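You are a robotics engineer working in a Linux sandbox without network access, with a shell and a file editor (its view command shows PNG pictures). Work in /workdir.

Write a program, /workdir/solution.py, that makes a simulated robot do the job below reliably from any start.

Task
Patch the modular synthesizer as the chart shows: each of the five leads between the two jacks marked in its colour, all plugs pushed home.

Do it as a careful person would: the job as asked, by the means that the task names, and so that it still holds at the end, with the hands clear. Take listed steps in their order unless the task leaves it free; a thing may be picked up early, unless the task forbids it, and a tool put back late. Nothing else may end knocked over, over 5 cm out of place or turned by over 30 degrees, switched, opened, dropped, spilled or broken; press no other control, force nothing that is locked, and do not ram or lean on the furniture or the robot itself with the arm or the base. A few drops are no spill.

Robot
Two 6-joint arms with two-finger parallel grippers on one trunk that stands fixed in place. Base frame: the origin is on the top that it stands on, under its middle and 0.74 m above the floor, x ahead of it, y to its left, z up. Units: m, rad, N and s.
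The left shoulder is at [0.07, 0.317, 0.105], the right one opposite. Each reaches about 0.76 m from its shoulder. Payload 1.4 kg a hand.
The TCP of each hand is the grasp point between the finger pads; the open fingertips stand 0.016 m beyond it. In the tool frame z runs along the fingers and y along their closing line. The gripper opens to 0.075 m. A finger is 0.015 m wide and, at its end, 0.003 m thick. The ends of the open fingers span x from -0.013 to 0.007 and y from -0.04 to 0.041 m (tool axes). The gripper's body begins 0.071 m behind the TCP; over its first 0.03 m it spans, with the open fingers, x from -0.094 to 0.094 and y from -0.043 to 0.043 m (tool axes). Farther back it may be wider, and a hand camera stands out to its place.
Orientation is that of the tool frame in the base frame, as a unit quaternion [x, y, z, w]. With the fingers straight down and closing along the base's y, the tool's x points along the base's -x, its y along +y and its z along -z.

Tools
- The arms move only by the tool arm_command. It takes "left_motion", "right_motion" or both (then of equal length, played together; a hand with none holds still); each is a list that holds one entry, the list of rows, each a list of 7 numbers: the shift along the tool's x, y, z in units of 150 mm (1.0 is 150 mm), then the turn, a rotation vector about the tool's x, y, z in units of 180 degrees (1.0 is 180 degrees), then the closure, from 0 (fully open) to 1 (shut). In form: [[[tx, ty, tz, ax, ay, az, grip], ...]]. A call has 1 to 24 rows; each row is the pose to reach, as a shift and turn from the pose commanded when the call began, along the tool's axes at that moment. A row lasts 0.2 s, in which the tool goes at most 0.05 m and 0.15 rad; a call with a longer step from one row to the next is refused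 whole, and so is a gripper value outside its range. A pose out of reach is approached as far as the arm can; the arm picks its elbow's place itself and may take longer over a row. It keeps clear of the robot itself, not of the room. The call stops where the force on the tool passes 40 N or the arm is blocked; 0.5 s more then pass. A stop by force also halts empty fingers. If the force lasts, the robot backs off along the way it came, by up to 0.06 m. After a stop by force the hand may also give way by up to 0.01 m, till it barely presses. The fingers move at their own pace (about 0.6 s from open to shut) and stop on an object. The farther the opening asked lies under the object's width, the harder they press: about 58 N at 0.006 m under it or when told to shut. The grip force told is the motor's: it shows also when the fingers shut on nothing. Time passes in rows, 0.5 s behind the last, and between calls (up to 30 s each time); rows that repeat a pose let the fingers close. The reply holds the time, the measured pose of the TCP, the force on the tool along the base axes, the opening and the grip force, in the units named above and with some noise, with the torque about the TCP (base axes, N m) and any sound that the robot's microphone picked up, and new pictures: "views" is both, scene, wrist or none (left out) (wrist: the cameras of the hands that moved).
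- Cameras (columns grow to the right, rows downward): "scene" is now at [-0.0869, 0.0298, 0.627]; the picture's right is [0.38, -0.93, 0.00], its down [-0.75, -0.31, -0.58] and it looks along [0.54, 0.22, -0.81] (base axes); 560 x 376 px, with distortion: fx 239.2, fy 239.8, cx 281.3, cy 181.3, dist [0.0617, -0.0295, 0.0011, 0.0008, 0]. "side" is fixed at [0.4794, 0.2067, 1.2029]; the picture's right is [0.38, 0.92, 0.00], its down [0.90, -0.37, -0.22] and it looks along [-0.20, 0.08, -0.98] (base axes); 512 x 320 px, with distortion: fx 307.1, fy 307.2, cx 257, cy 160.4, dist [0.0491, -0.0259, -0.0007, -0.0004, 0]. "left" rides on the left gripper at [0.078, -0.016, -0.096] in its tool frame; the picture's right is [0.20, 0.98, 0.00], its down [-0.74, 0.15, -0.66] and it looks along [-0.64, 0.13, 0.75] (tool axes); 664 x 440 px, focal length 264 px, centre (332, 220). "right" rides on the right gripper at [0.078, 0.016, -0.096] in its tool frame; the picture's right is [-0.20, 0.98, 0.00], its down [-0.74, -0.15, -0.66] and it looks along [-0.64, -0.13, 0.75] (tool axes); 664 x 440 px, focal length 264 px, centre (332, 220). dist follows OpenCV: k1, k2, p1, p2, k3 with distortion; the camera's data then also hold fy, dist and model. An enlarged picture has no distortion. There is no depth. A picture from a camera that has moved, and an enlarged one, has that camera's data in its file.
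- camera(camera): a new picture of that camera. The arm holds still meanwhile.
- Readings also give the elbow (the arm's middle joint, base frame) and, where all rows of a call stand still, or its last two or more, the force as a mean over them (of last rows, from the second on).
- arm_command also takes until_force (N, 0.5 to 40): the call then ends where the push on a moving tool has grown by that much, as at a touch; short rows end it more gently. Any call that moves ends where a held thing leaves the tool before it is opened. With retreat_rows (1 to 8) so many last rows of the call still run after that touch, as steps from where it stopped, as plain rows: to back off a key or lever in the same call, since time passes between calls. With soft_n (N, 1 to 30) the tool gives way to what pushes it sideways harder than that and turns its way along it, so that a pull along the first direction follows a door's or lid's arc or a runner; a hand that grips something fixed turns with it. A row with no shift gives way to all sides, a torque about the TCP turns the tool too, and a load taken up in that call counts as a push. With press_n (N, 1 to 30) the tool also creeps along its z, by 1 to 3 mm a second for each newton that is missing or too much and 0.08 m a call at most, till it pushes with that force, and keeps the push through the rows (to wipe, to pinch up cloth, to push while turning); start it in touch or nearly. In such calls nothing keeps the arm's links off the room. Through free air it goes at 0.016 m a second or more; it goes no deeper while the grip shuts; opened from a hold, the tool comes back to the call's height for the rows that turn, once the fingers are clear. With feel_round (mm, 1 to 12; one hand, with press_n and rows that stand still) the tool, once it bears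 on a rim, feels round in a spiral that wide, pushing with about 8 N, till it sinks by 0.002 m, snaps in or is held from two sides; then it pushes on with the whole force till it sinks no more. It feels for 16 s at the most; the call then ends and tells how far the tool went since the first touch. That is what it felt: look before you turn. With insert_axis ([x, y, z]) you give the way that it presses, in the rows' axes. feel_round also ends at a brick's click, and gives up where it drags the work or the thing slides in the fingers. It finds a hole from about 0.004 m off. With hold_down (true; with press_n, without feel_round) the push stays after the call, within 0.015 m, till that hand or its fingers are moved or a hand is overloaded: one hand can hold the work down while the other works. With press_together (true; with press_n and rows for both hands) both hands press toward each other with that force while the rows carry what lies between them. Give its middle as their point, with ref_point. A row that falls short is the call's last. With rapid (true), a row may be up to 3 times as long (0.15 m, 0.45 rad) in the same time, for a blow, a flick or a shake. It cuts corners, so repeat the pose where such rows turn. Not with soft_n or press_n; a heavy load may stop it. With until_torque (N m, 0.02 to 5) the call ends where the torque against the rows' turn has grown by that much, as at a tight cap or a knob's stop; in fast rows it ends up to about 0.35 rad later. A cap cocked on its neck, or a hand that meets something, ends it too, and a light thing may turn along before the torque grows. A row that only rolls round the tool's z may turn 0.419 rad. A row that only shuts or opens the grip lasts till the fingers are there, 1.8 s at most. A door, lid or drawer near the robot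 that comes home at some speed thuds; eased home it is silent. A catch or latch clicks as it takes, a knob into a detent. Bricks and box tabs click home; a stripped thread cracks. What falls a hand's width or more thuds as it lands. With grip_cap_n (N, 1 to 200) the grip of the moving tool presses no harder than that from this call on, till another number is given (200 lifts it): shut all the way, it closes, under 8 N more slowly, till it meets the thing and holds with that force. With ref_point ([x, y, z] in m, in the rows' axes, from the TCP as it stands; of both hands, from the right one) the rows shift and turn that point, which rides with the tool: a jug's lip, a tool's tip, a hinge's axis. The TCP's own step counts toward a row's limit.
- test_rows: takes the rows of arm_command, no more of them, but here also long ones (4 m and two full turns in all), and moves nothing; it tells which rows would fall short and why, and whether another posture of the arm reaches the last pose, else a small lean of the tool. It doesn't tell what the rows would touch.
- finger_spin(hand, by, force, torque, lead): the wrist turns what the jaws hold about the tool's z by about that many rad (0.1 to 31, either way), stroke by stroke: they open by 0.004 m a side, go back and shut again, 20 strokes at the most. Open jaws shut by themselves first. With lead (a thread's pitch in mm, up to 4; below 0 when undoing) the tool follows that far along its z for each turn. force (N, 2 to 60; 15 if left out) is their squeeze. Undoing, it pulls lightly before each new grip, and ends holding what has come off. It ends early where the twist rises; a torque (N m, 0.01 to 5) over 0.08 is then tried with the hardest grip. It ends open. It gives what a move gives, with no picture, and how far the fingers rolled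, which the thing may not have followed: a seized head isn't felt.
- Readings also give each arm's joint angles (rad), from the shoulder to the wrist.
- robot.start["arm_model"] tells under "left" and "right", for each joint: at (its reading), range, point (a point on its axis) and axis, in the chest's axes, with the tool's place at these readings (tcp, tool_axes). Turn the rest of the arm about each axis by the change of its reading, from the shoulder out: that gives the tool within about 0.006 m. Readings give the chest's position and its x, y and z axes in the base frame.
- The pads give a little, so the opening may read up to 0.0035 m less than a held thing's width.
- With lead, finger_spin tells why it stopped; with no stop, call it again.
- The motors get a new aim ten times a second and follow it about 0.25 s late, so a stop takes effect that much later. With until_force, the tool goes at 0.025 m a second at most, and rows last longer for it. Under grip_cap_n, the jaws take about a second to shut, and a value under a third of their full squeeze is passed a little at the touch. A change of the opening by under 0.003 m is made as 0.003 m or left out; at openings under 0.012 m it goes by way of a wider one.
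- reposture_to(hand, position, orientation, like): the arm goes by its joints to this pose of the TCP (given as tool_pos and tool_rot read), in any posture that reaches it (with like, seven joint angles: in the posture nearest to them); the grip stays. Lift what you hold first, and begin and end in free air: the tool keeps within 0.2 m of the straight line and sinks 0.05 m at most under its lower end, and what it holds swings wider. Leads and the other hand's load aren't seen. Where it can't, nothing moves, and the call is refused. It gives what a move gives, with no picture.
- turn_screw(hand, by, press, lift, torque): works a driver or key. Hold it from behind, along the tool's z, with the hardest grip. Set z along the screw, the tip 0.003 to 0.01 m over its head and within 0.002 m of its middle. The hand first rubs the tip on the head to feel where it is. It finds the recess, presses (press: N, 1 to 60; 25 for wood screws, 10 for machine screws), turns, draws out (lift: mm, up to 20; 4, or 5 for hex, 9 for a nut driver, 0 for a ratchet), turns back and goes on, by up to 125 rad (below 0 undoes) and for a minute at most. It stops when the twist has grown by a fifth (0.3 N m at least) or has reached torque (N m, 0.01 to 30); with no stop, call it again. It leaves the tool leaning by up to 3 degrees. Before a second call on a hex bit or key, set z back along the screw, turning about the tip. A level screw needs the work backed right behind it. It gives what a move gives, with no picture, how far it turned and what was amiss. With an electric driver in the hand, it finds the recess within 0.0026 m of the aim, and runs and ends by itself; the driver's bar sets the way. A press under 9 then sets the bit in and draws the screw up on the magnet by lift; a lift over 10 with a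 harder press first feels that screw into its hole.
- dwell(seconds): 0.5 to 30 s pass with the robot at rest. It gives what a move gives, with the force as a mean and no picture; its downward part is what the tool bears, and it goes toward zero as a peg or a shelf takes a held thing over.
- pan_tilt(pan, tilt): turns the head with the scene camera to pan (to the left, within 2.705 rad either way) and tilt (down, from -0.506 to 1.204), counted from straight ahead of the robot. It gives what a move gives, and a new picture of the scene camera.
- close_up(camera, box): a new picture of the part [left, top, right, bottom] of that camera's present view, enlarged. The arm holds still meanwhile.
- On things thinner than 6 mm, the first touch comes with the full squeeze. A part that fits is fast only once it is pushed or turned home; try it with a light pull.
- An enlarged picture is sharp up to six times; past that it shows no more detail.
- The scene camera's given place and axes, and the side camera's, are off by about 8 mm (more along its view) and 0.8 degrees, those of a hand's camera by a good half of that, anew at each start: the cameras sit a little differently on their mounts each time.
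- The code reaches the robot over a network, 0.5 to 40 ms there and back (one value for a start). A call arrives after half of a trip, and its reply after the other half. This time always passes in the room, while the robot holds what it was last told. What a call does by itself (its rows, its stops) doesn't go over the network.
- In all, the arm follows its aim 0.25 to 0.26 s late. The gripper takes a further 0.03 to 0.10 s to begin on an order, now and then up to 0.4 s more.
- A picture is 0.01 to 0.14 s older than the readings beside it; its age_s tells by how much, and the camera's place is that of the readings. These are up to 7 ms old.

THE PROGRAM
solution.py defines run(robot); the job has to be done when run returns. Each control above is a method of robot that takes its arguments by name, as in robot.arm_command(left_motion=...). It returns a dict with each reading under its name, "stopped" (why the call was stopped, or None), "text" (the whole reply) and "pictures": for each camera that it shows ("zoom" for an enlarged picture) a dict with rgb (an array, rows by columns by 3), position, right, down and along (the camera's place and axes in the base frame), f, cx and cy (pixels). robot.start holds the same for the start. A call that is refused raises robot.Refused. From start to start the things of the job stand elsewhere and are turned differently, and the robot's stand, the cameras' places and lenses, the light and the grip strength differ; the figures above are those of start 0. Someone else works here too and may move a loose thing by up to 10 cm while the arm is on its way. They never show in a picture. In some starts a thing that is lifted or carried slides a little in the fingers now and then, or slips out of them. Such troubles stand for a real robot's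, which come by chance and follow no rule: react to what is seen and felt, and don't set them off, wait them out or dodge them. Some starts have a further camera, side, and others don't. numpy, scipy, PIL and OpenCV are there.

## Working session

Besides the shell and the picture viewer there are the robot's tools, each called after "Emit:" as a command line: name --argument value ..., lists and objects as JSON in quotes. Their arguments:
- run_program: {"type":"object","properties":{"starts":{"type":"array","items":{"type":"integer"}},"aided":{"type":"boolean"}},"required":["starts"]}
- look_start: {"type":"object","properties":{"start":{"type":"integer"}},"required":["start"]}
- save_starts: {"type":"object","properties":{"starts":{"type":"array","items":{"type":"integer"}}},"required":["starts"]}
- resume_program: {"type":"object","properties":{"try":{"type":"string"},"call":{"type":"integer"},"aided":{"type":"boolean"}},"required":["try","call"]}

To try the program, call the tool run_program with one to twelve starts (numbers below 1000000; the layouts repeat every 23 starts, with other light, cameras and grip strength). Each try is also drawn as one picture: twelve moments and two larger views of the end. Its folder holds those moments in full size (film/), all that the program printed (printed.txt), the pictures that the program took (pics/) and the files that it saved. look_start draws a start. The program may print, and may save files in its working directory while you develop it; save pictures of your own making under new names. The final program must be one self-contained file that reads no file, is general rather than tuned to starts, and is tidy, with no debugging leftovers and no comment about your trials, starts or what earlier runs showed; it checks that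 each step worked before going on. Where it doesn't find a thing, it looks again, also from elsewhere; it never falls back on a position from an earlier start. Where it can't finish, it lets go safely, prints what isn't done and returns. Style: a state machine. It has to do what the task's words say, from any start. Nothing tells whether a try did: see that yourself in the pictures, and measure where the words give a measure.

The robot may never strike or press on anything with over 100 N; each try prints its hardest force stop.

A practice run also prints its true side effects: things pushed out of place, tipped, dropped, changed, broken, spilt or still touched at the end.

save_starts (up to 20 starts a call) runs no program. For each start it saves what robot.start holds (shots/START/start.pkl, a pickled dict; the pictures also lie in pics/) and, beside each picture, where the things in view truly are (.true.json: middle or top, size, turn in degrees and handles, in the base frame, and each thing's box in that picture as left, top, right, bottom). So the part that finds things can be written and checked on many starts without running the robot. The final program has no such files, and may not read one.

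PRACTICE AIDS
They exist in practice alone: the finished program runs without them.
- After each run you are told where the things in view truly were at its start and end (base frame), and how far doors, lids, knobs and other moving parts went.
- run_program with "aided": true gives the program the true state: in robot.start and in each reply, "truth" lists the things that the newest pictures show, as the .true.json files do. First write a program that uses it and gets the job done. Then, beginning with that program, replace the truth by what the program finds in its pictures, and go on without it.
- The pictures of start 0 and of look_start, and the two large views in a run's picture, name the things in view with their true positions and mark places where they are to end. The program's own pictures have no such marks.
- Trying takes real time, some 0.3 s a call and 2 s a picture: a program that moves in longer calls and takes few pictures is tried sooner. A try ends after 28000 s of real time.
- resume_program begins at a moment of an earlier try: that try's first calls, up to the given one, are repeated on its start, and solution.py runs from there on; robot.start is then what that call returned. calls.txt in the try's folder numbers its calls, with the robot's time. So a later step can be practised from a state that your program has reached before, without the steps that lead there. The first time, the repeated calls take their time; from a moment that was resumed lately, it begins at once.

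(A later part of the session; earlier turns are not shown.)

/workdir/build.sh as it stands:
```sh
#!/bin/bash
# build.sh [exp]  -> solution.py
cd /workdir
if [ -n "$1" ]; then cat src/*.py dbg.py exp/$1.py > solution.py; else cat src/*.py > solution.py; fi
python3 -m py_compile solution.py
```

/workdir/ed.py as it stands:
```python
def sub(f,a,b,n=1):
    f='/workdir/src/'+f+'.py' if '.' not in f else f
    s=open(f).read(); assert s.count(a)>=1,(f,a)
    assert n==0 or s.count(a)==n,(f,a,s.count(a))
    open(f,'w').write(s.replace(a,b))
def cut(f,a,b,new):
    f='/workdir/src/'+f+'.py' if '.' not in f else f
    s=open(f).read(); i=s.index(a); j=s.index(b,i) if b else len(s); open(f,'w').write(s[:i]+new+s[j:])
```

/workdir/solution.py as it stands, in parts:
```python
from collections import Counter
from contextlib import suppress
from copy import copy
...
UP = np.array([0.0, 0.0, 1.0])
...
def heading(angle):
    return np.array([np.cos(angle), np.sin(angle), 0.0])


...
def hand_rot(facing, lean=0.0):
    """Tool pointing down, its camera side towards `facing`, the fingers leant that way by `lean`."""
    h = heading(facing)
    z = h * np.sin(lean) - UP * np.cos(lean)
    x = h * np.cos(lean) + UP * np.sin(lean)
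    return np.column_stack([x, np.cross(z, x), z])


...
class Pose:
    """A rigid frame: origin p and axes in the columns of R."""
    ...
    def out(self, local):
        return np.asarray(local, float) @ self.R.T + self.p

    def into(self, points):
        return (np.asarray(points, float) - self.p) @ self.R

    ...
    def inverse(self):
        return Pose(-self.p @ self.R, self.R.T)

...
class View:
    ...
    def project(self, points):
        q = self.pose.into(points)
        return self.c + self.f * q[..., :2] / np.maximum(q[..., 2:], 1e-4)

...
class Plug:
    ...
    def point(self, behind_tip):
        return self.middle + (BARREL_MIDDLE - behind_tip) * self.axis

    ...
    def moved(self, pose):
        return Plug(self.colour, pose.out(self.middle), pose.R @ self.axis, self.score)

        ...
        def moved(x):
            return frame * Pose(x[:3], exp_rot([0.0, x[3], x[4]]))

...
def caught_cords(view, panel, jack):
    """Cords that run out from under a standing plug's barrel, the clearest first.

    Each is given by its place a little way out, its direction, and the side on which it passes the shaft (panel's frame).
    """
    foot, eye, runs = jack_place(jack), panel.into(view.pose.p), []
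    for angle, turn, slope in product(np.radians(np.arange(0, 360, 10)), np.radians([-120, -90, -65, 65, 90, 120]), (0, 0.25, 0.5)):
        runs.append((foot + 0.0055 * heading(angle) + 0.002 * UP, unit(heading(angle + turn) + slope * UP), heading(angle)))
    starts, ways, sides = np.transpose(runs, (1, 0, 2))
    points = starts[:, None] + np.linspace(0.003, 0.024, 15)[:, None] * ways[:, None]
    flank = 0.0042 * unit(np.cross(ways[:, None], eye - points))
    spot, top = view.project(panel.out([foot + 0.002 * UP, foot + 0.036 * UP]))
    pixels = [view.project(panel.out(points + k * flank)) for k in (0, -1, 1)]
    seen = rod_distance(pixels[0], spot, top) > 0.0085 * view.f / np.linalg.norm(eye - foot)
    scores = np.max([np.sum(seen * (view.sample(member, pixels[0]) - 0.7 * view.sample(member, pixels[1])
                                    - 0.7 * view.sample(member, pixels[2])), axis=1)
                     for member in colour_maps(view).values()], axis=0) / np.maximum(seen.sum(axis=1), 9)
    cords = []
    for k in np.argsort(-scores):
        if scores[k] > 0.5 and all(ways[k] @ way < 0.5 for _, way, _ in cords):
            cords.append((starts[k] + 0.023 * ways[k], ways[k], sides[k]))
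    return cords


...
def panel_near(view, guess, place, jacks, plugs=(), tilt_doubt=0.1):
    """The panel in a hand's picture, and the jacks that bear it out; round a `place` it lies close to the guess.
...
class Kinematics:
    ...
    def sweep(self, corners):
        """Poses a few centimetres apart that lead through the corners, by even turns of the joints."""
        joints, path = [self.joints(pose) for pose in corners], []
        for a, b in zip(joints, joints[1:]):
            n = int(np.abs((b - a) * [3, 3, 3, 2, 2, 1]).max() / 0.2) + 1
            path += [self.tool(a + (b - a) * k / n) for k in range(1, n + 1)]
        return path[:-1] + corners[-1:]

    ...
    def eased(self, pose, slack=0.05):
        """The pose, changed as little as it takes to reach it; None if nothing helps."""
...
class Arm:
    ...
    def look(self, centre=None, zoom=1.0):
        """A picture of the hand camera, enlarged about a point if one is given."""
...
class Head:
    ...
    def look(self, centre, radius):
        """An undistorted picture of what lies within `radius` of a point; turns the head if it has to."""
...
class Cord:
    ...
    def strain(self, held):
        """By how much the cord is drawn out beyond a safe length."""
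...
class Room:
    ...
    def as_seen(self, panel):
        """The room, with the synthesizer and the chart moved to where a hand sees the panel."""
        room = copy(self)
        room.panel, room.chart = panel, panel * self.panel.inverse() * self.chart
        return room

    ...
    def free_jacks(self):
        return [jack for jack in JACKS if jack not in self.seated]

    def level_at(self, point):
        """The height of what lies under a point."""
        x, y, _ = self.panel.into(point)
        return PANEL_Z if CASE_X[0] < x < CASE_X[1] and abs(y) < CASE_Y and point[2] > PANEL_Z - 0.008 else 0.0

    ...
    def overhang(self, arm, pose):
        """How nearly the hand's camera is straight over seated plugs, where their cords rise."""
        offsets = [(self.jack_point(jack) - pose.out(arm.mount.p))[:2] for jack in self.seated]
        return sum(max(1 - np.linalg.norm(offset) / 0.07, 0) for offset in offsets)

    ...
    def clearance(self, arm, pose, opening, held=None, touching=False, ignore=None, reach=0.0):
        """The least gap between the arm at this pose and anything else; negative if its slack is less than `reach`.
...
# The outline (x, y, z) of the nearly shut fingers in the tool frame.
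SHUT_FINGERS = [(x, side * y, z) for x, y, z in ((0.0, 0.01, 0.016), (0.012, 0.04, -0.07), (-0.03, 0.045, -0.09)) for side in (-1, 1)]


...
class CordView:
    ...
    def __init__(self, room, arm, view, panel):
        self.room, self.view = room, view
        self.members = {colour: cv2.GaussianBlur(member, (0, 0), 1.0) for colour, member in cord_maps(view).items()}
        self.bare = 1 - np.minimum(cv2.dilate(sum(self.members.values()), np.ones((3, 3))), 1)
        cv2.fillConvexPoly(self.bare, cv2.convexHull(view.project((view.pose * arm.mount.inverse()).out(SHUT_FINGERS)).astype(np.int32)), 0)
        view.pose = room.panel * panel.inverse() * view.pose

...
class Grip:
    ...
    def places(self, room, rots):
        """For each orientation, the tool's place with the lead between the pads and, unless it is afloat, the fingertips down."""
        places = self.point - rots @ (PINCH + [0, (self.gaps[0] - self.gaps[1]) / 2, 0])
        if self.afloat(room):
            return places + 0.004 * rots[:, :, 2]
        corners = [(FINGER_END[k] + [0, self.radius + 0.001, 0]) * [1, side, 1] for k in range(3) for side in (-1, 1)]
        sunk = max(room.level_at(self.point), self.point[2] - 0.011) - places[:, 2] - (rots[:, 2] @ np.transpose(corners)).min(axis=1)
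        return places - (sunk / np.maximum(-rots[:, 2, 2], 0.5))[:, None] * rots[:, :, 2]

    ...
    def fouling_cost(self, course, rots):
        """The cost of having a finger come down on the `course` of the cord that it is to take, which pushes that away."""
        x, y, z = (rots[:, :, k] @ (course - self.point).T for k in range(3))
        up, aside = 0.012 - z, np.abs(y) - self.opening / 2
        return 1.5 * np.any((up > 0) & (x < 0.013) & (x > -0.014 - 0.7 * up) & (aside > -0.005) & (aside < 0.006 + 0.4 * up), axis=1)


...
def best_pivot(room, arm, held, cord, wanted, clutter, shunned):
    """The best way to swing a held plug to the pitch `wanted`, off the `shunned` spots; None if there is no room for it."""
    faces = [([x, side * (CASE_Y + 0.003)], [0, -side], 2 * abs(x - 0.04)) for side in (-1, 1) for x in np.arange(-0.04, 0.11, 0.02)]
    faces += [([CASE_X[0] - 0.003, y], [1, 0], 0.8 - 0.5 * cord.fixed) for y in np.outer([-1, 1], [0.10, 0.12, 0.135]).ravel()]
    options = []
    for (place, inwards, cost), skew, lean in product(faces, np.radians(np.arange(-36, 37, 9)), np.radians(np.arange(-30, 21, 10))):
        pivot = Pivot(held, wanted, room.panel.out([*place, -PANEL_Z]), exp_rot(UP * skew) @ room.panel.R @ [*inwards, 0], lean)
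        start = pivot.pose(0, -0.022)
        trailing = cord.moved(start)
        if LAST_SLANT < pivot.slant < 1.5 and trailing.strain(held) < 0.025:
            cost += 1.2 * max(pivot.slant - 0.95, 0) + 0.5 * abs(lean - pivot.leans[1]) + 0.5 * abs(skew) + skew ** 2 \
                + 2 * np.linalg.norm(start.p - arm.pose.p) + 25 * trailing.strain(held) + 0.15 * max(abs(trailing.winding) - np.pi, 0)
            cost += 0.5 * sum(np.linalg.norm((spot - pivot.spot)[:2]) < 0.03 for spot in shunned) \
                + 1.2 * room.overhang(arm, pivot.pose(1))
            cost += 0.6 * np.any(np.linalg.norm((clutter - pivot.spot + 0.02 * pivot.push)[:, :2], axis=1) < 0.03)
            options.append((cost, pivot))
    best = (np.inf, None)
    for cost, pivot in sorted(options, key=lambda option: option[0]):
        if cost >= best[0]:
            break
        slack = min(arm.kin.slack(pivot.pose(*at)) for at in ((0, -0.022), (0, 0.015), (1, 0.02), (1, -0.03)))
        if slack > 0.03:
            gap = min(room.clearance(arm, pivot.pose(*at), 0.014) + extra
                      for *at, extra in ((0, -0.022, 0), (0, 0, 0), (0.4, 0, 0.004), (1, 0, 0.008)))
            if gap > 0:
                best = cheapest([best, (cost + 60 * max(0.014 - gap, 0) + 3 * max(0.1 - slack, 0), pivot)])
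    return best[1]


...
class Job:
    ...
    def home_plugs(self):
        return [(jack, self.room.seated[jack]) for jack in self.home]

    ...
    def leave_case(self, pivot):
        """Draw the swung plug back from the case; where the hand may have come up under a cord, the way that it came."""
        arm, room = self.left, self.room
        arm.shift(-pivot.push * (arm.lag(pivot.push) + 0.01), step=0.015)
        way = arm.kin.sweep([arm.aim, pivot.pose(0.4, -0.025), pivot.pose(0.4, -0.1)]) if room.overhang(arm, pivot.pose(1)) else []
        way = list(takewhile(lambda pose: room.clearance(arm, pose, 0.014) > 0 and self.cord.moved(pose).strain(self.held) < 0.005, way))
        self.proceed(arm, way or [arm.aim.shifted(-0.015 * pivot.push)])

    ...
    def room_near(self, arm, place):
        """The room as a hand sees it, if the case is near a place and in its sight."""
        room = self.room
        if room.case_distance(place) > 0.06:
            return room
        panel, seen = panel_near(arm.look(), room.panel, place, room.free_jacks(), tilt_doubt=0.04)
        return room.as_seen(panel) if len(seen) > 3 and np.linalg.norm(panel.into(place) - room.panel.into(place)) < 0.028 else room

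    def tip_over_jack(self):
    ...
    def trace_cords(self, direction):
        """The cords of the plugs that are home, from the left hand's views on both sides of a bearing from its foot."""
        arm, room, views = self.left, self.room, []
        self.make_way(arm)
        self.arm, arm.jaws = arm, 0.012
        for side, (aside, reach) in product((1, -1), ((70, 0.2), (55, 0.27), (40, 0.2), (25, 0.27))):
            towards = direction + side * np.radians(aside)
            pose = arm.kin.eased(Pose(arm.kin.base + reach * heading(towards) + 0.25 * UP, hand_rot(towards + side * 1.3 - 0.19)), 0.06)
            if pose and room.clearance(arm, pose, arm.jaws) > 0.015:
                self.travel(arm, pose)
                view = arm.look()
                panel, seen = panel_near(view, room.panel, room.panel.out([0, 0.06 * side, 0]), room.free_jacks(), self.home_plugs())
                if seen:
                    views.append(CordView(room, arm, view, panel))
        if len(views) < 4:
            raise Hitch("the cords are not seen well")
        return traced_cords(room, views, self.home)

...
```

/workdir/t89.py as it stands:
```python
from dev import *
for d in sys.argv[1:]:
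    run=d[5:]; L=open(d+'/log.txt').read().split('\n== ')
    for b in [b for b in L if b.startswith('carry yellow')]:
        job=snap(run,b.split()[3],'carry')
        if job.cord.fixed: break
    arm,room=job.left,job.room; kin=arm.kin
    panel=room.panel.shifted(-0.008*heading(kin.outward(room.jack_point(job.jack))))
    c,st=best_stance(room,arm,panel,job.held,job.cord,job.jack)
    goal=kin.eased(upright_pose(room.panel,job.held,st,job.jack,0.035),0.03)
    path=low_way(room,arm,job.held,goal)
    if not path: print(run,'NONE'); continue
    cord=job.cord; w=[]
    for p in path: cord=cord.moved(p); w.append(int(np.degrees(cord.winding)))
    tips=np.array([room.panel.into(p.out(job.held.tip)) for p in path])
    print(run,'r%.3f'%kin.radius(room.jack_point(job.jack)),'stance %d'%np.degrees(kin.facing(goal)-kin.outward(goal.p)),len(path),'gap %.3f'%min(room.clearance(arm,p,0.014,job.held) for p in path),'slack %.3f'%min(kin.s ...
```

```bash
cd /workdir && cat > /tmp/e.py <<'E'
exec(open('ed.py').read())
sub('a_geom','from collections import Counter\n','''"""Patches the modular synthesizer as its chart shows.

The left hand takes each plug, swings it upright against the case, guides it into its jack by the hand's camera
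and presses it home; the right hand brings over what lies out of the left one's reach. `Job` is the state machine.
"""
from collections import Counter
''')
sub('c_plug','''    for angle, turn, slope in product(np.radians(np.arange(0, 360, 10)), np.radians([-120, -90, -65, 65, 90, 120]), (0, 0.25, 0.5)):
''','''    turns = np.radians([-120, -90, -65, 65, 90, 120])
    for angle, turn, slope in product(np.radians(np.arange(0, 360, 10)), turns, (0, 0.25, 0.5)):
''')
sub('ff_cord','''(-0.03, 0.045, -0.09)) for side in (-1, 1)]''','''(-0.03, 0.045, -0.09))
                for side in (-1, 1)]''')
sub('ff_cord','''        cv2.fillConvexPoly(self.bare, cv2.convexHull(view.project((view.pose * arm.mount.inverse()).out(SHUT_FINGERS)).astype(np.int32)), 0)
''','''        fingers = view.project((view.pose * arm.mount.inverse()).out(SHUT_FINGERS))
        cv2.fillConvexPoly(self.bare, cv2.convexHull(fingers.astype(np.int32)), 0)
''')
sub('g_plan','''        sunk = max(room.level_at(self.point), self.point[2] - 0.011) - places[:, 2] - (rots[:, 2] @ np.transpose(corners)).min(axis=1)
''','''        floor = max(room.level_at(self.point), self.point[2] - 0.011)
        sunk = floor - places[:, 2] - (rots[:, 2] @ np.transpose(corners)).min(axis=1)
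''')
sub('g_plan','''        return 1.5 * np.any((up > 0) & (x < 0.013) & (x > -0.014 - 0.7 * up) & (aside > -0.005) & (aside < 0.006 + 0.4 * up), axis=1)
''','''        under = (up > 0) & (x < 0.013) & (x > -0.014 - 0.7 * up) & (aside > -0.005) & (aside < 0.006 + 0.4 * up)
        return 1.5 * under.any(axis=1)
''')
sub('g_plan','''2 * abs(x - 0.04)) for side in (-1, 1) for x in np.arange(-0.04, 0.11, 0.02)]''','''2 * abs(x - 0.04))
             for side in (-1, 1) for x in np.arange(-0.04, 0.11, 0.02)]''')
sub('g_plan','''    options = []
    for (place, inwards, cost), skew, lean in product(faces, np.radians(np.arange(-36, 37, 9)), np.radians(np.arange(-30, 21, 10))):
''','''    skews, leans, options = np.radians(np.arange(-36, 37, 9)), np.radians(np.arange(-30, 21, 10)), []
    for (place, inwards, cost), skew, lean in product(faces, skews, leans):
''')
sub('g_plan','''25 * trailing.strain(held) + 0.15 * max(abs(trailing.winding) - np.pi, 0)''','''25 * trailing.strain(held) \\
                + 0.15 * max(abs(trailing.winding) - np.pi, 0)''')
sub('h_job','''        way = arm.kin.sweep([arm.aim, pivot.pose(0.4, -0.025), pivot.pose(0.4, -0.1)]) if room.overhang(arm, pivot.pose(1)) else []
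        way = list(takewhile(lambda pose: room.clearance(arm, pose, 0.014) > 0 and self.cord.moved(pose).strain(self.held) < 0.005, way))
''','''        way = []
        if room.overhang(arm, pivot.pose(1)):
            way = list(takewhile(lambda pose: room.clearance(arm, pose, 0.014) > 0
                                 and self.cord.moved(pose).strain(self.held) < 0.005,
                                 arm.kin.sweep([arm.aim, pivot.pose(0.4, -0.025), pivot.pose(0.4, -0.1)])))
''')
sub('h_job','''        return room.as_seen(panel) if len(seen) > 3 and np.linalg.norm(panel.into(place) - room.panel.into(place)) < 0.028 else room
''','''        credible = len(seen) > 3 and np.linalg.norm(panel.into(place) - room.panel.into(place)) < 0.028
        return room.as_seen(panel) if credible else room
''')
sub('h_job','''            pose = arm.kin.eased(Pose(arm.kin.base + reach * heading(towards) + 0.25 * UP, hand_rot(towards + side * 1.3 - 0.19)), 0.06)
''','''            place = arm.kin.base + reach * heading(towards) + 0.25 * UP
            pose = arm.kin.eased(Pose(place, hand_rot(towards + side * 1.3 - 0.19)), 0.06)
''')
sub('h_job','''                view = arm.look()
                panel, seen = panel_near(view, room.panel, room.panel.out([0, 0.06 * side, 0]), room.free_jacks(), self.home_plugs())
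''','''                view, near = arm.look(), room.panel.out([0, 0.06 * side, 0])
                panel, seen = panel_near(view, room.panel, near, room.free_jacks(), self.home_plugs())
''')
E
python3 /tmp/e.py && ./build.sh && grep -c '.\{131,\}' solution.py; wc -l solution.py; python3 t89.py runs/060_start94 runs/060_start102; python3 - <<'E'
import symtable,builtins,ast
src=open('/workdir/solution.py').read()
top=symtable.symtable(src,'s','exec'); g={s.get_name() for s in top.get_symbols() if s.is_assigned() or s.is_imported() or s.is_namespace()}
def walk(t):
    for s in t.get_symbols():
        if s.is_global() and s.get_name() not in g and not hasattr(builtins,s.get_name()): print('undefined',t.get_name(),s.get_name())
    for c in t.get_children(): walk(c)
walk(top)
E
grep -n "loop_side\|FAR_WINDING" solution.py; rm -rf src_061; cp -r src src_061
```

```text
0
2554 solution.py
060_start94 r0.115 stance 125 21 gap 0.013 slack 0.033 w 99 157 157 tilt 16 near seated 0.047 h 0.036
060_start102 r0.101 stance 207 28 gap 0.012 slack 0.042 w 141 271 271 tilt 14 near seated 0.040 h 0.037
```

```bash
cd /workdir && cat exp/full.py; ./build.sh full; tail -8 solution.py
```

```text
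def run(robot):
    job=Job(Spy(robot)); drive(job,job.survey,hook=peek,until=lambda j,n: sum(j.hitches.values())>=22 or j.setbacks>14,calls=2800); job.report()
_wrap(globals(),'fingers_offset',lambda r,*a: log('      fingers',r is not None and (r*1e3).round(1)))
def _cords(r,j,d):
    pickle.dump({k:v for k,v in r.items()},open('cords_%d.pkl'%_N[0],'wb'))
    log('      cords',*['%s%s n%d r%.3f'%(j.room.seated[k][0],k,len(c),min(j.left.kin.radius(p)+(p[2]>FOOT_HEIGHT) for p in c)) for k,c in r.items()])
_wrap(Job,'trace_cords',_cords)
_wrap(globals(),'best_haul',lambda r,*a: log('      haul',r[0] and (r[0].point.round(3),r[0].plug.axis.round(2),np.round(np.array(r[0].gaps)*1e3),r[0].pose.R[:,2].round(2),int(np.degrees(bearing(r[0].pose.R[:,0]))),len(r[1]),r[1][-1].p.round(3),int(np.degrees(bearing(r[1][-1].R[:,0]))))))
def run(robot):
    job=Job(Spy(robot)); drive(job,job.survey,hook=peek,until=lambda j,n: sum(j.hitches.values())>=22 or j.setbacks>14,calls=2800); job.report()
```

Emit:
run_program --starts '[138,139,140,141,142,143,144,145,146,147,148,149]'

```text
start 138: the program ran to its end; ended at 2464 s after 2447 calls; force stops 0; side effects: none; picture: runs/061_start138/film.png
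truly, at the start (base frame, m): red patch lead middle [0.25, 0.752, 0.003]; red patch plug middle [0.289, 0.633, 0.007], turned -169.0 degrees; red patch plug middle [0.249, 0.627, 0.007], turned -169.0 degrees; yellow patch lead middle [0.272, -0.258, 0.003]; yellow patch plug middle [0.257, -0.134, 0.007], turned 0.0 degrees; yellow patch plug middle [0.297, -0.136, 0.007], turned -1.0 degrees; green patch lead middle [0.371, 0.716, 0.003]; green patch plug middle [0.412, 0.597, 0.007], turned -168.0 degrees; green patch plug middle [0.373, 0.591, 0.007], turned -168.0 degrees; blue patch lead middle [0.383, -0.141, 0.003]; blue patch plug middle [0.339, -0.024, 0.007], turned 14.0 degrees; blue patch plug middle [0.378, -0.016, 0.007], turned 15.0 degrees; purple patch lead middle [0.5, -0.245, 0.003]; purple patch plug middle [0.421, -0.148, 0.007], turned -152.0 degrees; purple patch plug middle [0.455, -0.129, 0.007], turned 29.0 degrees; modular synthesizer middle [0.23, 0.317, 0.04], turned -92.0 degrees
truly, at the end (base frame, m): red patch lead middle [0.23, 0.459, 0.109]; red patch plug middle [0.25, 0.378, 0.074], turned 85.0 degrees; red patch plug middle [0.165, 0.443, 0.074], turned 175.0 degrees; yellow patch lead middle [0.206, 0.394, 0.107]; yellow patch plug middle [0.204, 0.318, 0.074], turned -58.0 degrees; yellow patch plug middle [0.162, 0.381, 0.074], turned -173.0 degrees; green patch lead middle [0.213, 0.299, 0.159]; green patch plug middle [0.206, 0.38, 0.074], turned 56.0 degrees; green patch plug middle [0.243, 0.192, 0.074], turned -11.0 degrees; blue patch lead middle [0.23, 0.175, 0.16]; blue patch plug middle [0.199, 0.194, 0.074], turned -153.0 degrees; blue patch plug middle [0.245, 0.254, 0.074], turned -86.0 degrees; purple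 patch lead middle [0.187, 0.325, 0.097]; purple patch plug middle [0.16, 0.32, 0.074], turned -140.0 degrees; purple patch plug middle [0.157, 0.258, 0.074], turned -17.0 degrees
solution.py:379: RuntimeWarning: Mean of empty slice.
  return outside[forwards > 0.7].mean() + outside[forwards < -0.7].mean()
  ret = ret.dtype.type(ret / rcount)
seated 10 home 10 hitches 5

start 139: the program ran to its end; ended at 1409 s after 1420 calls; force stops 0; side effects: none; picture: runs/061_start139/film.png
truly, at the start (base frame, m): red patch lead middle [0.346, 0.647, 0.003]; red patch plug middle [0.417, 0.544, 0.007], turned -153.0 degrees; red patch plug middle [0.381, 0.527, 0.007], turned -153.0 degrees; yellow patch lead middle [0.288, -0.19, 0.003]; yellow patch plug middle [0.27, -0.066, 0.007], turned 1.0 degrees; yellow patch plug middle [0.31, -0.067, 0.007], turned 1.0 degrees; green patch lead middle [0.438, 0.762, 0.003]; green patch plug middle [0.441, 0.637, 0.007], turned 174.0 degrees; green patch plug middle [0.401, 0.643, 0.007], turned 174.0 degrees; blue patch lead middle [0.391, -0.151, 0.003]; blue patch plug middle [0.419, -0.029, 0.007], turned -20.0 degrees; blue patch plug middle [0.456, -0.044, 0.007], turned -20.0 degrees; purple patch lead middle [0.504, -0.278, 0.002]; purple patch plug middle [0.425, -0.182, 0.007], turned -170.0 degrees; purple patch plug middle [0.459, -0.162, 0.007], turned 29.0 degrees; modular synthesizer middle [0.24, 0.276, 0.04], turned -95.0 degrees
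truly, at the end (base frame, m): red patch lead middle [0.244, 0.419, 0.164]; red patch plug middle [0.264, 0.336, 0.074], turned 87.0 degrees; red patch plug middle [0.182, 0.406, 0.074], turned 147.0 degrees; yellow patch lead middle [0.234, 0.359, 0.121]; yellow patch plug middle [0.215, 0.278, 0.074], turned -79.0 degrees; yellow patch plug middle [0.176, 0.344, 0.074], turned 173.0 degrees; green patch lead middle [0.194, 0.238, 0.131]; green patch plug middle [0.22, 0.34, 0.074], turned 55.0 degrees; green patch plug middle [0.247, 0.151, 0.074], turned 14.0 degrees; blue patch lead middle [0.261, 0.139, 0.105]; blue patch plug middle [0.203, 0.155, 0.074], turned -170.0 degrees; blue patch plug middle [0.253, 0.213, 0.074], turned -95.0 degrees; purple patch lead middle [0.185, 0.268, 0.115]; purple patch plug middle [0.171, 0.282, 0.074], turned -130.0 degrees; purple patch plug middle [0.165, 0.22, 0.074], turned -69.0 degrees
seated 10 home 10 hitches 2

start 140: the program ran to its end; ended at 1410 s after 1365 calls; force stops 0; side effects: none; picture: runs/061_start140/film.png
truly, at the start (base frame, m): red patch lead middle [0.288, 0.696, 0.003]; red patch plug middle [0.3, 0.571, 0.007], turned 178.0 degrees; red patch plug middle [0.26, 0.574, 0.007], turned 178.0 degrees; yellow patch lead middle [0.201, -0.286, 0.003]; yellow patch plug middle [0.252, -0.172, 0.007], turned -31.0 degrees; yellow patch plug middle [0.286, -0.194, 0.007], turned -32.0 degrees; green patch lead middle [0.481, 0.741, 0.003]; green patch plug middle [0.455, 0.617, 0.007], turned 152.0 degrees; green patch plug middle [0.421, 0.637, 0.007], turned 151.0 degrees; blue patch lead middle [0.34, -0.217, 0.003]; blue patch plug middle [0.324, -0.094, 0.007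], turned 0.0 degrees; blue patch plug middle [0.364, -0.095, 0.007], turned 0.0 degrees; purple patch lead middle [0.469, -0.289, 0.003]; purple patch plug middle [0.416, -0.175, 0.007], turned 18.0 degrees; purple patch plug middle [0.455, -0.165, 0.007], turned 17.0 degrees; modular synthesizer middle [0.239, 0.204, 0.04], turned -91.0 degrees
truly, at the end (base frame, m): red patch lead middle [0.207, 0.3, 0.19]; red patch plug middle [0.171, 0.329, 0.074], turned -94.0 degrees; red patch plug middle [0.258, 0.266, 0.074], turned 90.0 degrees; yellow patch lead middle [0.18, 0.288, 0.115]; yellow patch plug middle [0.213, 0.205, 0.074], turned -129.0 degrees; yellow patch plug middle [0.17, 0.267, 0.074], turned 134.0 degrees; green patch lead middle [0.208, 0.171, 0.121]; green patch plug middle [0.255, 0.08, 0.074], turned -160.0 degrees; green patch plug middle [0.214, 0.267, 0.074], turned 63.0 degrees; blue patch lead middle [0.269, 0.074, 0.168]; blue patch plug middle [0.211, 0.081, 0.074], turned -130.0 degrees; blue patch plug middle [0.256, 0.142, 0.074], turned -98.0 degrees; purple patch lead middle [0.172, 0.193, 0.098]; purple patch plug middle [0.168, 0.143, 0.074], turned 118.0 degrees; purple patch plug middle [0.169, 0.205, 0.074], turned -96.0 degrees
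seated 10 home 10 hitches 3

start 141: the program ran to its end; ended at 1348 s after 1306 calls; force stops 0; side effects: none; picture: runs/061_start141/film.png
truly, at the start (base frame, m): red patch lead middle [0.313, 0.777, 0.003]; red patch plug middle [0.297, 0.653, 0.007], turned 165.0 degrees; red patch plug middle [0.259, 0.664, 0.007], turned 166.0 degrees; yellow patch lead middle [0.342, -0.123, 0.009]; yellow patch plug middle [0.36, -0.037, 0.007], turned 22.0 degrees; yellow patch plug middle [0.397, -0.023, 0.007], turned 22.0 degrees; green patch lead middle [0.476, 0.693, 0.003]; green patch plug middle [0.459, 0.57, 0.007], turned 164.0 degrees; green patch plug middle [0.42, 0.581, 0.007], turned 165.0 degrees; blue patch lead middle [0.317, -0.282, 0.003]; blue patch plug middle [0.285, -0.162, 0.007], turned 96.0 degrees; blue patch plug middle [0.325, -0.157, 0.007], turned 8.0 degrees; purple patch lead middle [0.401, -0.285, 0.003]; purple patch plug middle [0.363, -0.166, 0.007], turned 4.0 degrees; purple patch plug middle [0.403, -0.16, 0.007], turned 11.0 degrees; modular synthesizer middle [0.249, 0.208, 0.04], turned -88.0 degrees
truly, at the end (base frame, m): red patch lead middle [0.21, 0.302, 0.112]; red patch plug middle [0.265, 0.27, 0.074], turned 91.0 degrees; red patch plug middle [0.176, 0.33, 0.074], turned 177.0 degrees; yellow patch lead middle [0.237, 0.235, 0.111]; yellow patch plug middle [0.177, 0.268, 0.074], turned 107.0 degrees; yellow patch plug middle [0.223, 0.207, 0.074], turned -55.0 degrees; green patch lead middle [0.226, 0.174, 0.158]; green patch plug middle [0.221, 0.269, 0.074], turned 64.0 degrees; green patch plug middle [0.27, 0.084, 0.074], turned -59.0 degrees; blue patch lead middle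 [0.206, 0.141, 0.161]; blue patch plug middle [0.269, 0.146, 0.074], turned -137.0 degrees; blue patch plug middle [0.226, 0.083, 0.074], turned 43.0 degrees; purple patch lead middle [0.235, 0.188, 0.148]; purple patch plug middle [0.179, 0.206, 0.074], turned -167.0 degrees; purple patch plug middle [0.18, 0.144, 0.074], turned -78.0 degrees
seated 10 home 10 hitches 3

start 142: the program ran to its end; ended at 1463 s after 1452 calls; force stops 0; side effects: none; picture: runs/061_start142/film.png
truly, at the start (base frame, m): red patch lead middle [0.388, 0.661, 0.003]; red patch plug middle [0.421, 0.54, 0.007], turned -172.0 degrees; red patch plug middle [0.381, 0.536, 0.007], turned -171.0 degrees; yellow patch lead middle [0.313, -0.246, 0.004]; yellow patch plug middle [0.24, -0.145, 0.007], turned 35.0 degrees; yellow patch plug middle [0.275, -0.127, 0.007], turned -164.0 degrees; green patch lead middle [0.233, 0.697, 0.003]; green patch plug middle [0.313, 0.6, 0.007], turned -148.0 degrees; green patch plug middle [0.278, 0.58, 0.007], turned -148.0 degrees; blue patch lead middle [0.355, -0.262, 0.004]; blue patch plug middle [0.327, -0.141, 0.007], turned -87.0 degrees; blue patch plug middle [0.369, -0.137, 0.007], turned 6.0 degrees; purple patch lead middle [0.424, -0.179, 0.003]; purple patch plug middle [0.407, -0.055, 0.007], turned 1.0 degrees; purple patch plug middle [0.447, -0.056, 0.007], turned 0.0 degrees; modular synthesizer middle [0.239, 0.231, 0.04], turned -87.0 degrees
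truly, at the end (base frame, m): red patch lead middle [0.246, 0.353, 0.152]; red patch plug middle [0.253, 0.294, 0.074], turned 21.0 degrees; red patch plug middle [0.162, 0.351, 0.074], turned -97.0 degrees; yellow patch lead middle [0.174, 0.25, 0.093]; yellow patch plug middle [0.165, 0.289, 0.074], turned -140.0 degrees; yellow patch plug middle [0.213, 0.23, 0.074], turned -81.0 degrees; green patch lead middle [0.266, 0.221, 0.099]; green patch plug middle [0.264, 0.109, 0.074], turned 120.0 degrees; green patch plug middle [0.209, 0.292, 0.074], turned 61.0 degrees; blue patch lead middle [0.277, 0.096, 0.158]; blue patch plug middle [0.261, 0.17, 0.074], turned 39.0 degrees; blue patch plug middle [0.22, 0.106, 0.074], turned 4.0 degrees; purple patch lead middle [0.157, 0.214, 0.163]; purple patch plug middle [0.169, 0.227, 0.074], turned -24.0 degrees; purple patch plug middle [0.173, 0.165, 0.074], turned -120.0 degrees
seated 10 home 10 hitches 1

start 143: the program ran to its end; ended at 2307 s after 2268 calls; force stops 2, the hardest at 42 N; side effects: none; picture: runs/061_start143/film.png
truly, at the start (base frame, m): red patch lead middle [0.276, 0.742, 0.003]; red patch plug middle [0.299, 0.619, 0.007], turned -177.0 degrees; red patch plug middle [0.259, 0.618, 0.007], turned -177.0 degrees; yellow patch lead middle [0.291, -0.264, 0.003]; yellow patch plug middle [0.238, -0.15, 0.007], turned 18.0 degrees; yellow patch plug middle [0.277, -0.14, 0.007], turned 17.0 degrees; green patch lead middle [0.446, 0.656, 0.003]; green patch plug middle [0.477, 0.535, 0.007], turned -173.0 degrees; green patch plug middle [0.437, 0.531, 0.007], turned -173.0 degrees; blue patch lead middle [0.361, -0.212, 0.003]; blue patch plug middle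 [0.323, -0.093, 0.007], turned 10.0 degrees; blue patch plug middle [0.362, -0.087, 0.007], turned 11.0 degrees; purple patch lead middle [0.445, -0.275, 0.003]; purple patch plug middle [0.406, -0.156, 0.007], turned 11.0 degrees; purple patch plug middle [0.445, -0.15, 0.007], turned 10.0 degrees; modular synthesizer middle [0.237, 0.293, 0.04], turned -92.0 degrees
truly, at the end (base frame, m): red patch lead middle [0.262, 0.424, 0.084]; red patch plug middle [0.257, 0.354, 0.074], turned 89.0 degrees; red patch plug middle [0.172, 0.419, 0.074], turned -97.0 degrees; yellow patch lead middle [0.213, 0.358, 0.096]; yellow patch plug middle [0.17, 0.357, 0.074], turned -164.0 degrees; yellow patch plug middle [0.211, 0.294, 0.074], turned -56.0 degrees; green patch lead middle [0.262, 0.274, 0.105]; green patch plug middle [0.214, 0.355, 0.074], turned 41.0 degrees; green patch plug middle [0.251, 0.168, 0.074], turned 167.0 degrees; blue patch lead middle [0.236, 0.201, 0.194]; blue patch plug middle [0.253, 0.23, 0.074], turned -98.0 degrees; blue patch plug middle [0.207, 0.17, 0.074], turned 35.0 degrees; purple patch lead middle [0.176, 0.306, 0.102]; purple patch plug middle [0.167, 0.295, 0.074], turned -156.0 degrees; purple patch plug middle [0.165, 0.233, 0.074], turned 34.0 degrees
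seated 10 home 10 hitches 11

start 144: the program ran to its end; ended at 1337 s after 1389 calls; force stops 0; side effects: none; picture: runs/061_start144/film.png
truly, at the start (base frame, m): red patch lead middle [0.278, 0.757, 0.003]; red patch plug middle [0.294, 0.633, 0.007], turned 180.0 degrees; red patch plug middle [0.254, 0.634, 0.007], turned -180.0 degrees; yellow patch lead middle [0.237, -0.307, 0.003]; yellow patch plug middle [0.234, -0.182, 0.007], turned 2.0 degrees; yellow patch plug middle [0.274, -0.188, 0.007], turned -6.0 degrees; green patch lead middle [0.376, 0.661, 0.003]; green patch plug middle [0.406, 0.539, 0.007], turned -174.0 degrees; green patch plug middle [0.366, 0.536, 0.007], turned -173.0 degrees; blue patch lead middle [0.217, -0.185, 0.006]; blue patch plug middle [0.252, -0.066, 0.007], turned -23.0 degrees; blue patch plug middle [0.288, -0.084, 0.007], turned -21.0 degrees; purple patch lead middle [0.353, -0.185, 0.003]; purple patch plug middle [0.367, -0.061, 0.007], turned -14.0 degrees; purple patch plug middle [0.405, -0.072, 0.007], turned -14.0 degrees; modular synthesizer middle [0.229, 0.285, 0.04], turned -86.0 degrees
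truly, at the end (base frame, m): red patch lead middle [0.189, 0.323, 0.126]; red patch plug middle [0.15, 0.404, 0.074], turned -48.0 degrees; red patch plug middle [0.242, 0.349, 0.074], turned 97.0 degrees; yellow patch lead middle [0.153, 0.282, 0.095]; yellow patch plug middle [0.154, 0.342, 0.074], turned -33.0 degrees; yellow patch plug middle [0.203, 0.283, 0.074], turned -76.0 degrees; green patch lead middle [0.192, 0.238, 0.124]; green patch plug middle [0.198, 0.345, 0.074], turned 62.0 degrees; green patch plug middle [0.256, 0.163, 0.074], turned -62.0 degrees; blue patch lead middle [0.267, 0.145, 0.15]; blue patch plug middle [0.212, 0.16, 0.074], turned -140.0 degrees; blue patch plug middle [0.252, 0.225, 0.074], turned -107.0 degrees; purple patch lead middle [0.173, 0.205, 0.1]; purple patch plug middle [0.159, 0.28, 0.074], turned -3.0 degrees; purple patch plug middle [0.164, 0.218, 0.074], turned 96.0 degrees
seated 10 home 10 hitches 2

start 145: the program ran to its end; ended at 1371 s after 1342 calls; force stops 0; side effects: none; picture: runs/061_start145/film.png
truly, at the start (base frame, m): red patch lead middle [0.255, 0.749, 0.003]; red patch plug middle [0.299, 0.631, 0.007], turned -167.0 degrees; red patch plug middle [0.259, 0.623, 0.007], turned -167.0 degrees; yellow patch lead middle [0.287, -0.311, 0.003]; yellow patch plug middle [0.268, -0.187, 0.007], turned 1.0 degrees; yellow patch plug middle [0.308, -0.188, 0.007], turned 1.0 degrees; green patch lead middle [0.379, 0.635, 0.003]; green patch plug middle [0.441, 0.527, 0.007], turned -157.0 degrees; green patch plug middle [0.404, 0.512, 0.007], turned -157.0 degrees; blue patch lead middle [0.371, -0.306, 0.003]; blue patch plug middle [0.351, -0.183, 0.007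], turned 2.0 degrees; blue patch plug middle [0.391, -0.183, 0.007], turned 2.0 degrees; purple patch lead middle [0.432, -0.246, 0.003]; purple patch plug middle [0.434, -0.121, 0.007], turned -8.0 degrees; purple patch plug middle [0.473, -0.129, 0.007], turned -9.0 degrees; modular synthesizer middle [0.224, 0.198, 0.04], turned -91.0 degrees
truly, at the end (base frame, m): red patch lead middle [0.19, 0.281, 0.186]; red patch plug middle [0.157, 0.324, 0.074], turned -106.0 degrees; red patch plug middle [0.243, 0.26, 0.074], turned 93.0 degrees; yellow patch lead middle [0.171, 0.213, 0.109]; yellow patch plug middle [0.155, 0.262, 0.074], turned 170.0 degrees; yellow patch plug middle [0.198, 0.199, 0.074], turned -81.0 degrees; green patch lead middle [0.197, 0.166, 0.118]; green patch plug middle [0.199, 0.261, 0.074], turned 36.0 degrees; green patch plug middle [0.239, 0.074, 0.074], turned 48.0 degrees; blue patch lead middle [0.248, 0.059, 0.161]; blue patch plug middle [0.195, 0.075, 0.074], turned -140.0 degrees; blue patch plug middle [0.241, 0.136, 0.074], turned -90.0 degrees; purple patch lead middle [0.13, 0.205, 0.103]; purple patch plug middle [0.154, 0.2, 0.074], turned -129.0 degrees; purple patch plug middle [0.153, 0.138, 0.074], turned 78.0 degrees
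truly, parts that move: middle fret slides from 0 (shut) to 2 (open) mm: 0 at the start, 0 to 0 on the way, 0 at the end
seated 10 home 10 hitches 1

start 146: the program ran to its end; ended at 1308 s after 1285 calls; force stops 0; side effects: none; picture: runs/061_start146/film.png
truly, at the start (base frame, m): red patch lead middle [0.221, 0.832, 0.004]; red patch plug middle [0.288, 0.726, 0.007], turned 113.0 degrees; red patch plug middle [0.251, 0.71, 0.007], turned 15.0 degrees; yellow patch lead middle [0.38, -0.101, 0.003]; yellow patch plug middle [0.375, 0.024, 0.007], turned -5.0 degrees; yellow patch plug middle [0.415, 0.019, 0.007], turned -6.0 degrees; green patch lead middle [0.285, 0.743, 0.003]; green patch plug middle [0.339, 0.63, 0.007], turned -162.0 degrees; green patch plug middle [0.301, 0.619, 0.007], turned -160.0 degrees; blue patch lead middle [0.287, -0.181, 0.003]; blue patch plug middle [0.288, -0.057, 0.007], turned -8.0 degrees; blue patch plug middle [0.327, -0.063, 0.007], turned -7.0 degrees; purple patch lead middle [0.393, -0.252, 0.003]; purple patch plug middle [0.417, -0.129, 0.007], turned -18.0 degrees; purple patch plug middle [0.455, -0.143, 0.007], turned -19.0 degrees; modular synthesizer middle [0.249, 0.315, 0.04], turned -88.0 degrees
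truly, at the end (base frame, m): red patch lead middle [0.253, 0.456, 0.115]; red patch plug middle [0.176, 0.437, 0.074], turned 82.0 degrees; red patch plug middle [0.266, 0.378, 0.074], turned 102.0 degrees; yellow patch lead middle [0.205, 0.398, 0.113]; yellow patch plug middle [0.178, 0.376, 0.074], turned -24.0 degrees; yellow patch plug middle [0.223, 0.315, 0.074], turned 65.0 degrees; green patch lead middle [0.228, 0.277, 0.129]; green patch plug middle [0.222, 0.376, 0.074], turned 79.0 degrees; green patch plug middle [0.27, 0.192, 0.074], turned -61.0 degrees; blue patch lead middle [0.242, 0.216, 0.189]; blue patch plug middle [0.269, 0.254, 0.074], turned -87.0 degrees; blue patch plug middle [0.226, 0.191, 0.074], turned 39.0 degrees; purple patch lead middle [0.168, 0.315, 0.101]; purple patch plug middle [0.181, 0.251, 0.074], turned -105.0 degrees; purple patch plug middle [0.179, 0.313, 0.074], turned 96.0 degrees
seated 10 home 10 hitches 2

start 147: the program ran to its end; ended at 1407 s after 1455 calls; force stops 0; side effects: none; picture: runs/061_start147/film.png
truly, at the start (base frame, m): red patch lead middle [0.242, 0.728, 0.003]; red patch plug middle [0.285, 0.611, 0.007], turned -167.0 degrees; red patch plug middle [0.246, 0.603, 0.007], turned -167.0 degrees; yellow patch lead middle [0.3, -0.201, 0.003]; yellow patch plug middle [0.267, -0.08, 0.007], turned 8.0 degrees; yellow patch plug middle [0.307, -0.076, 0.007], turned 8.0 degrees; green patch lead middle [0.416, 0.731, 0.003]; green patch plug middle [0.379, 0.611, 0.007], turned 155.0 degrees; green patch plug middle [0.343, 0.629, 0.007], turned 156.0 degrees; blue patch lead middle [0.364, -0.245, 0.003]; blue patch plug middle [0.346, -0.122, 0.007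], turned 1.0 degrees; blue patch plug middle [0.386, -0.122, 0.007], turned 1.0 degrees; purple patch lead middle [0.425, -0.289, 0.003]; purple patch plug middle [0.432, -0.164, 0.007], turned -10.0 degrees; purple patch plug middle [0.471, -0.173, 0.007], turned -11.0 degrees; modular synthesizer middle [0.236, 0.28, 0.04], turned -86.0 degrees
truly, at the end (base frame, m): red patch lead middle [0.216, 0.391, 0.19]; red patch plug middle [0.25, 0.343, 0.074], turned 90.0 degrees; red patch plug middle [0.158, 0.399, 0.074], turned 105.0 degrees; yellow patch lead middle [0.183, 0.305, 0.096]; yellow patch plug middle [0.162, 0.337, 0.074], turned -135.0 degrees; yellow patch plug middle [0.21, 0.278, 0.074], turned -90.0 degrees; green patch lead middle [0.222, 0.241, 0.113]; green patch plug middle [0.206, 0.341, 0.074], turned 52.0 degrees; green patch plug middle [0.262, 0.157, 0.074], turned 65.0 degrees; blue patch lead middle [0.278, 0.149, 0.106]; blue patch plug middle [0.218, 0.155, 0.074], turned 81.0 degrees; blue patch plug middle [0.258, 0.219, 0.074], turned -81.0 degrees; purple patch lead middle [0.185, 0.281, 0.096]; purple patch plug middle [0.166, 0.275, 0.074], turned -74.0 degrees; purple patch plug middle [0.17, 0.214, 0.074], turned -91.0 degrees
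seated 10 home 10 hitches 2

start 148: the program ran to its end; ended at 1964 s after 1878 calls; force stops 0; side effects: none; picture: runs/061_start148/film.png
truly, at the start (base frame, m): red patch lead middle [0.301, 0.762, 0.003]; red patch plug middle [0.286, 0.637, 0.007], turned 167.0 degrees; red patch plug middle [0.248, 0.649, 0.007], turned 164.0 degrees; yellow patch lead middle [0.308, -0.192, 0.003]; yellow patch plug middle [0.25, -0.082, 0.007], turned 20.0 degrees; yellow patch plug middle [0.288, -0.069, 0.007], turned 21.0 degrees; green patch lead middle [0.376, 0.8, 0.003]; green patch plug middle [0.397, 0.678, 0.007], turned -177.0 degrees; green patch plug middle [0.357, 0.676, 0.007], turned -177.0 degrees; blue patch lead middle [0.371, -0.299, 0.003]; blue patch plug middle [0.347, -0.174, 0.007], turned -88.0 degrees; blue patch plug middle [0.386, -0.177, 0.007], turned 2.0 degrees; purple patch lead middle [0.473, -0.269, 0.005]; purple patch plug middle [0.444, -0.149, 0.007], turned -166.0 degrees; purple patch plug middle [0.485, -0.151, 0.008], turned -102.0 degrees; maple block middle [0.66, -0.04, 0.135], turned 90.0 degrees
truly, at the end (base frame, m): red patch lead middle [0.184, 0.342, 0.108]; red patch plug middle [0.245, 0.296, 0.074], turned 98.0 degrees; red patch plug middle [0.153, 0.352, 0.074], turned -178.0 degrees; yellow patch lead middle [0.14, 0.268, 0.096]; yellow patch plug middle [0.205, 0.231, 0.074], turned -78.0 degrees; yellow patch plug middle [0.157, 0.29, 0.074], turned -175.0 degrees; green patch lead middle [0.208, 0.194, 0.122]; green patch plug middle [0.201, 0.293, 0.074], turned 56.0 degrees; green patch plug middle [0.257, 0.11, 0.074], turned -57.0 degrees; blue patch lead middle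 [0.186, 0.164, 0.125]; blue patch plug middle [0.253, 0.172, 0.074], turned -109.0 degrees; blue patch plug middle [0.213, 0.107, 0.074], turned 50.0 degrees; purple patch lead middle [0.178, 0.24, 0.101]; purple patch plug middle [0.161, 0.228, 0.074], turned -159.0 degrees; purple patch plug middle [0.165, 0.166, 0.074], turned 100.0 degrees
seated 10 home 10 hitches 1

start 149: the program ran to its end; ended at 1096 s after 1133 calls; force stops 0; side effects: ms purple lead is still touched; picture: runs/061_start149/film.png
truly, at the start (base frame, m): red patch lead middle [0.306, 0.738, 0.003]; red patch plug middle [0.274, 0.617, 0.007], turned 158.0 degrees; red patch plug middle [0.237, 0.633, 0.007], turned 158.0 degrees; yellow patch lead middle [0.201, -0.226, 0.003]; yellow patch plug middle [0.249, -0.111, 0.007], turned -30.0 degrees; yellow patch plug middle [0.283, -0.132, 0.007], turned -30.0 degrees; green patch lead middle [0.381, 0.671, 0.003]; green patch plug middle [0.458, 0.573, 0.007], turned -149.0 degrees; green patch plug middle [0.423, 0.554, 0.007], turned -149.0 degrees; blue patch lead middle [0.365, -0.149, 0.003]; blue patch plug middle [0.397, -0.028, 0.007], turned -22.0 degrees; blue patch plug middle [0.434, -0.044, 0.007], turned -22.0 degrees; purple patch lead middle [0.412, -0.298, 0.003]; purple patch plug middle [0.419, -0.174, 0.007], turned -11.0 degrees; purple patch plug middle [0.458, -0.182, 0.007], turned -11.0 degrees; modular synthesizer middle [0.237, 0.276, 0.04], turned -84.0 degrees
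truly, at the end (base frame, m): red patch lead middle [0.2, 0.378, 0.19]; red patch plug middle [0.155, 0.393, 0.074], turned -69.0 degrees; red patch plug middle [0.249, 0.34, 0.074], turned 98.0 degrees; yellow patch lead middle [0.167, 0.349, 0.108]; yellow patch plug middle [0.211, 0.274, 0.074], turned -93.0 degrees; yellow patch plug middle [0.161, 0.331, 0.074], turned -112.0 degrees; green patch lead middle [0.226, 0.24, 0.167]; green patch plug middle [0.205, 0.335, 0.074], turned 49.0 degrees; green patch plug middle [0.268, 0.155, 0.074], turned -58.0 degrees; blue patch lead middle [0.268, 0.164, 0.183]; blue patch plug middle [0.224, 0.15, 0.074], turned 177.0 degrees; blue patch plug middle [0.262, 0.216, 0.074], turned -131.0 degrees; purple patch lead middle [0.141, 0.221, 0.091]; purple patch plug middle [0.168, 0.269, 0.074], turned -174.0 degrees; purple patch plug middle [0.174, 0.208, 0.074], turned -93.0 degrees
seated 10 home 10 hitches 0
```

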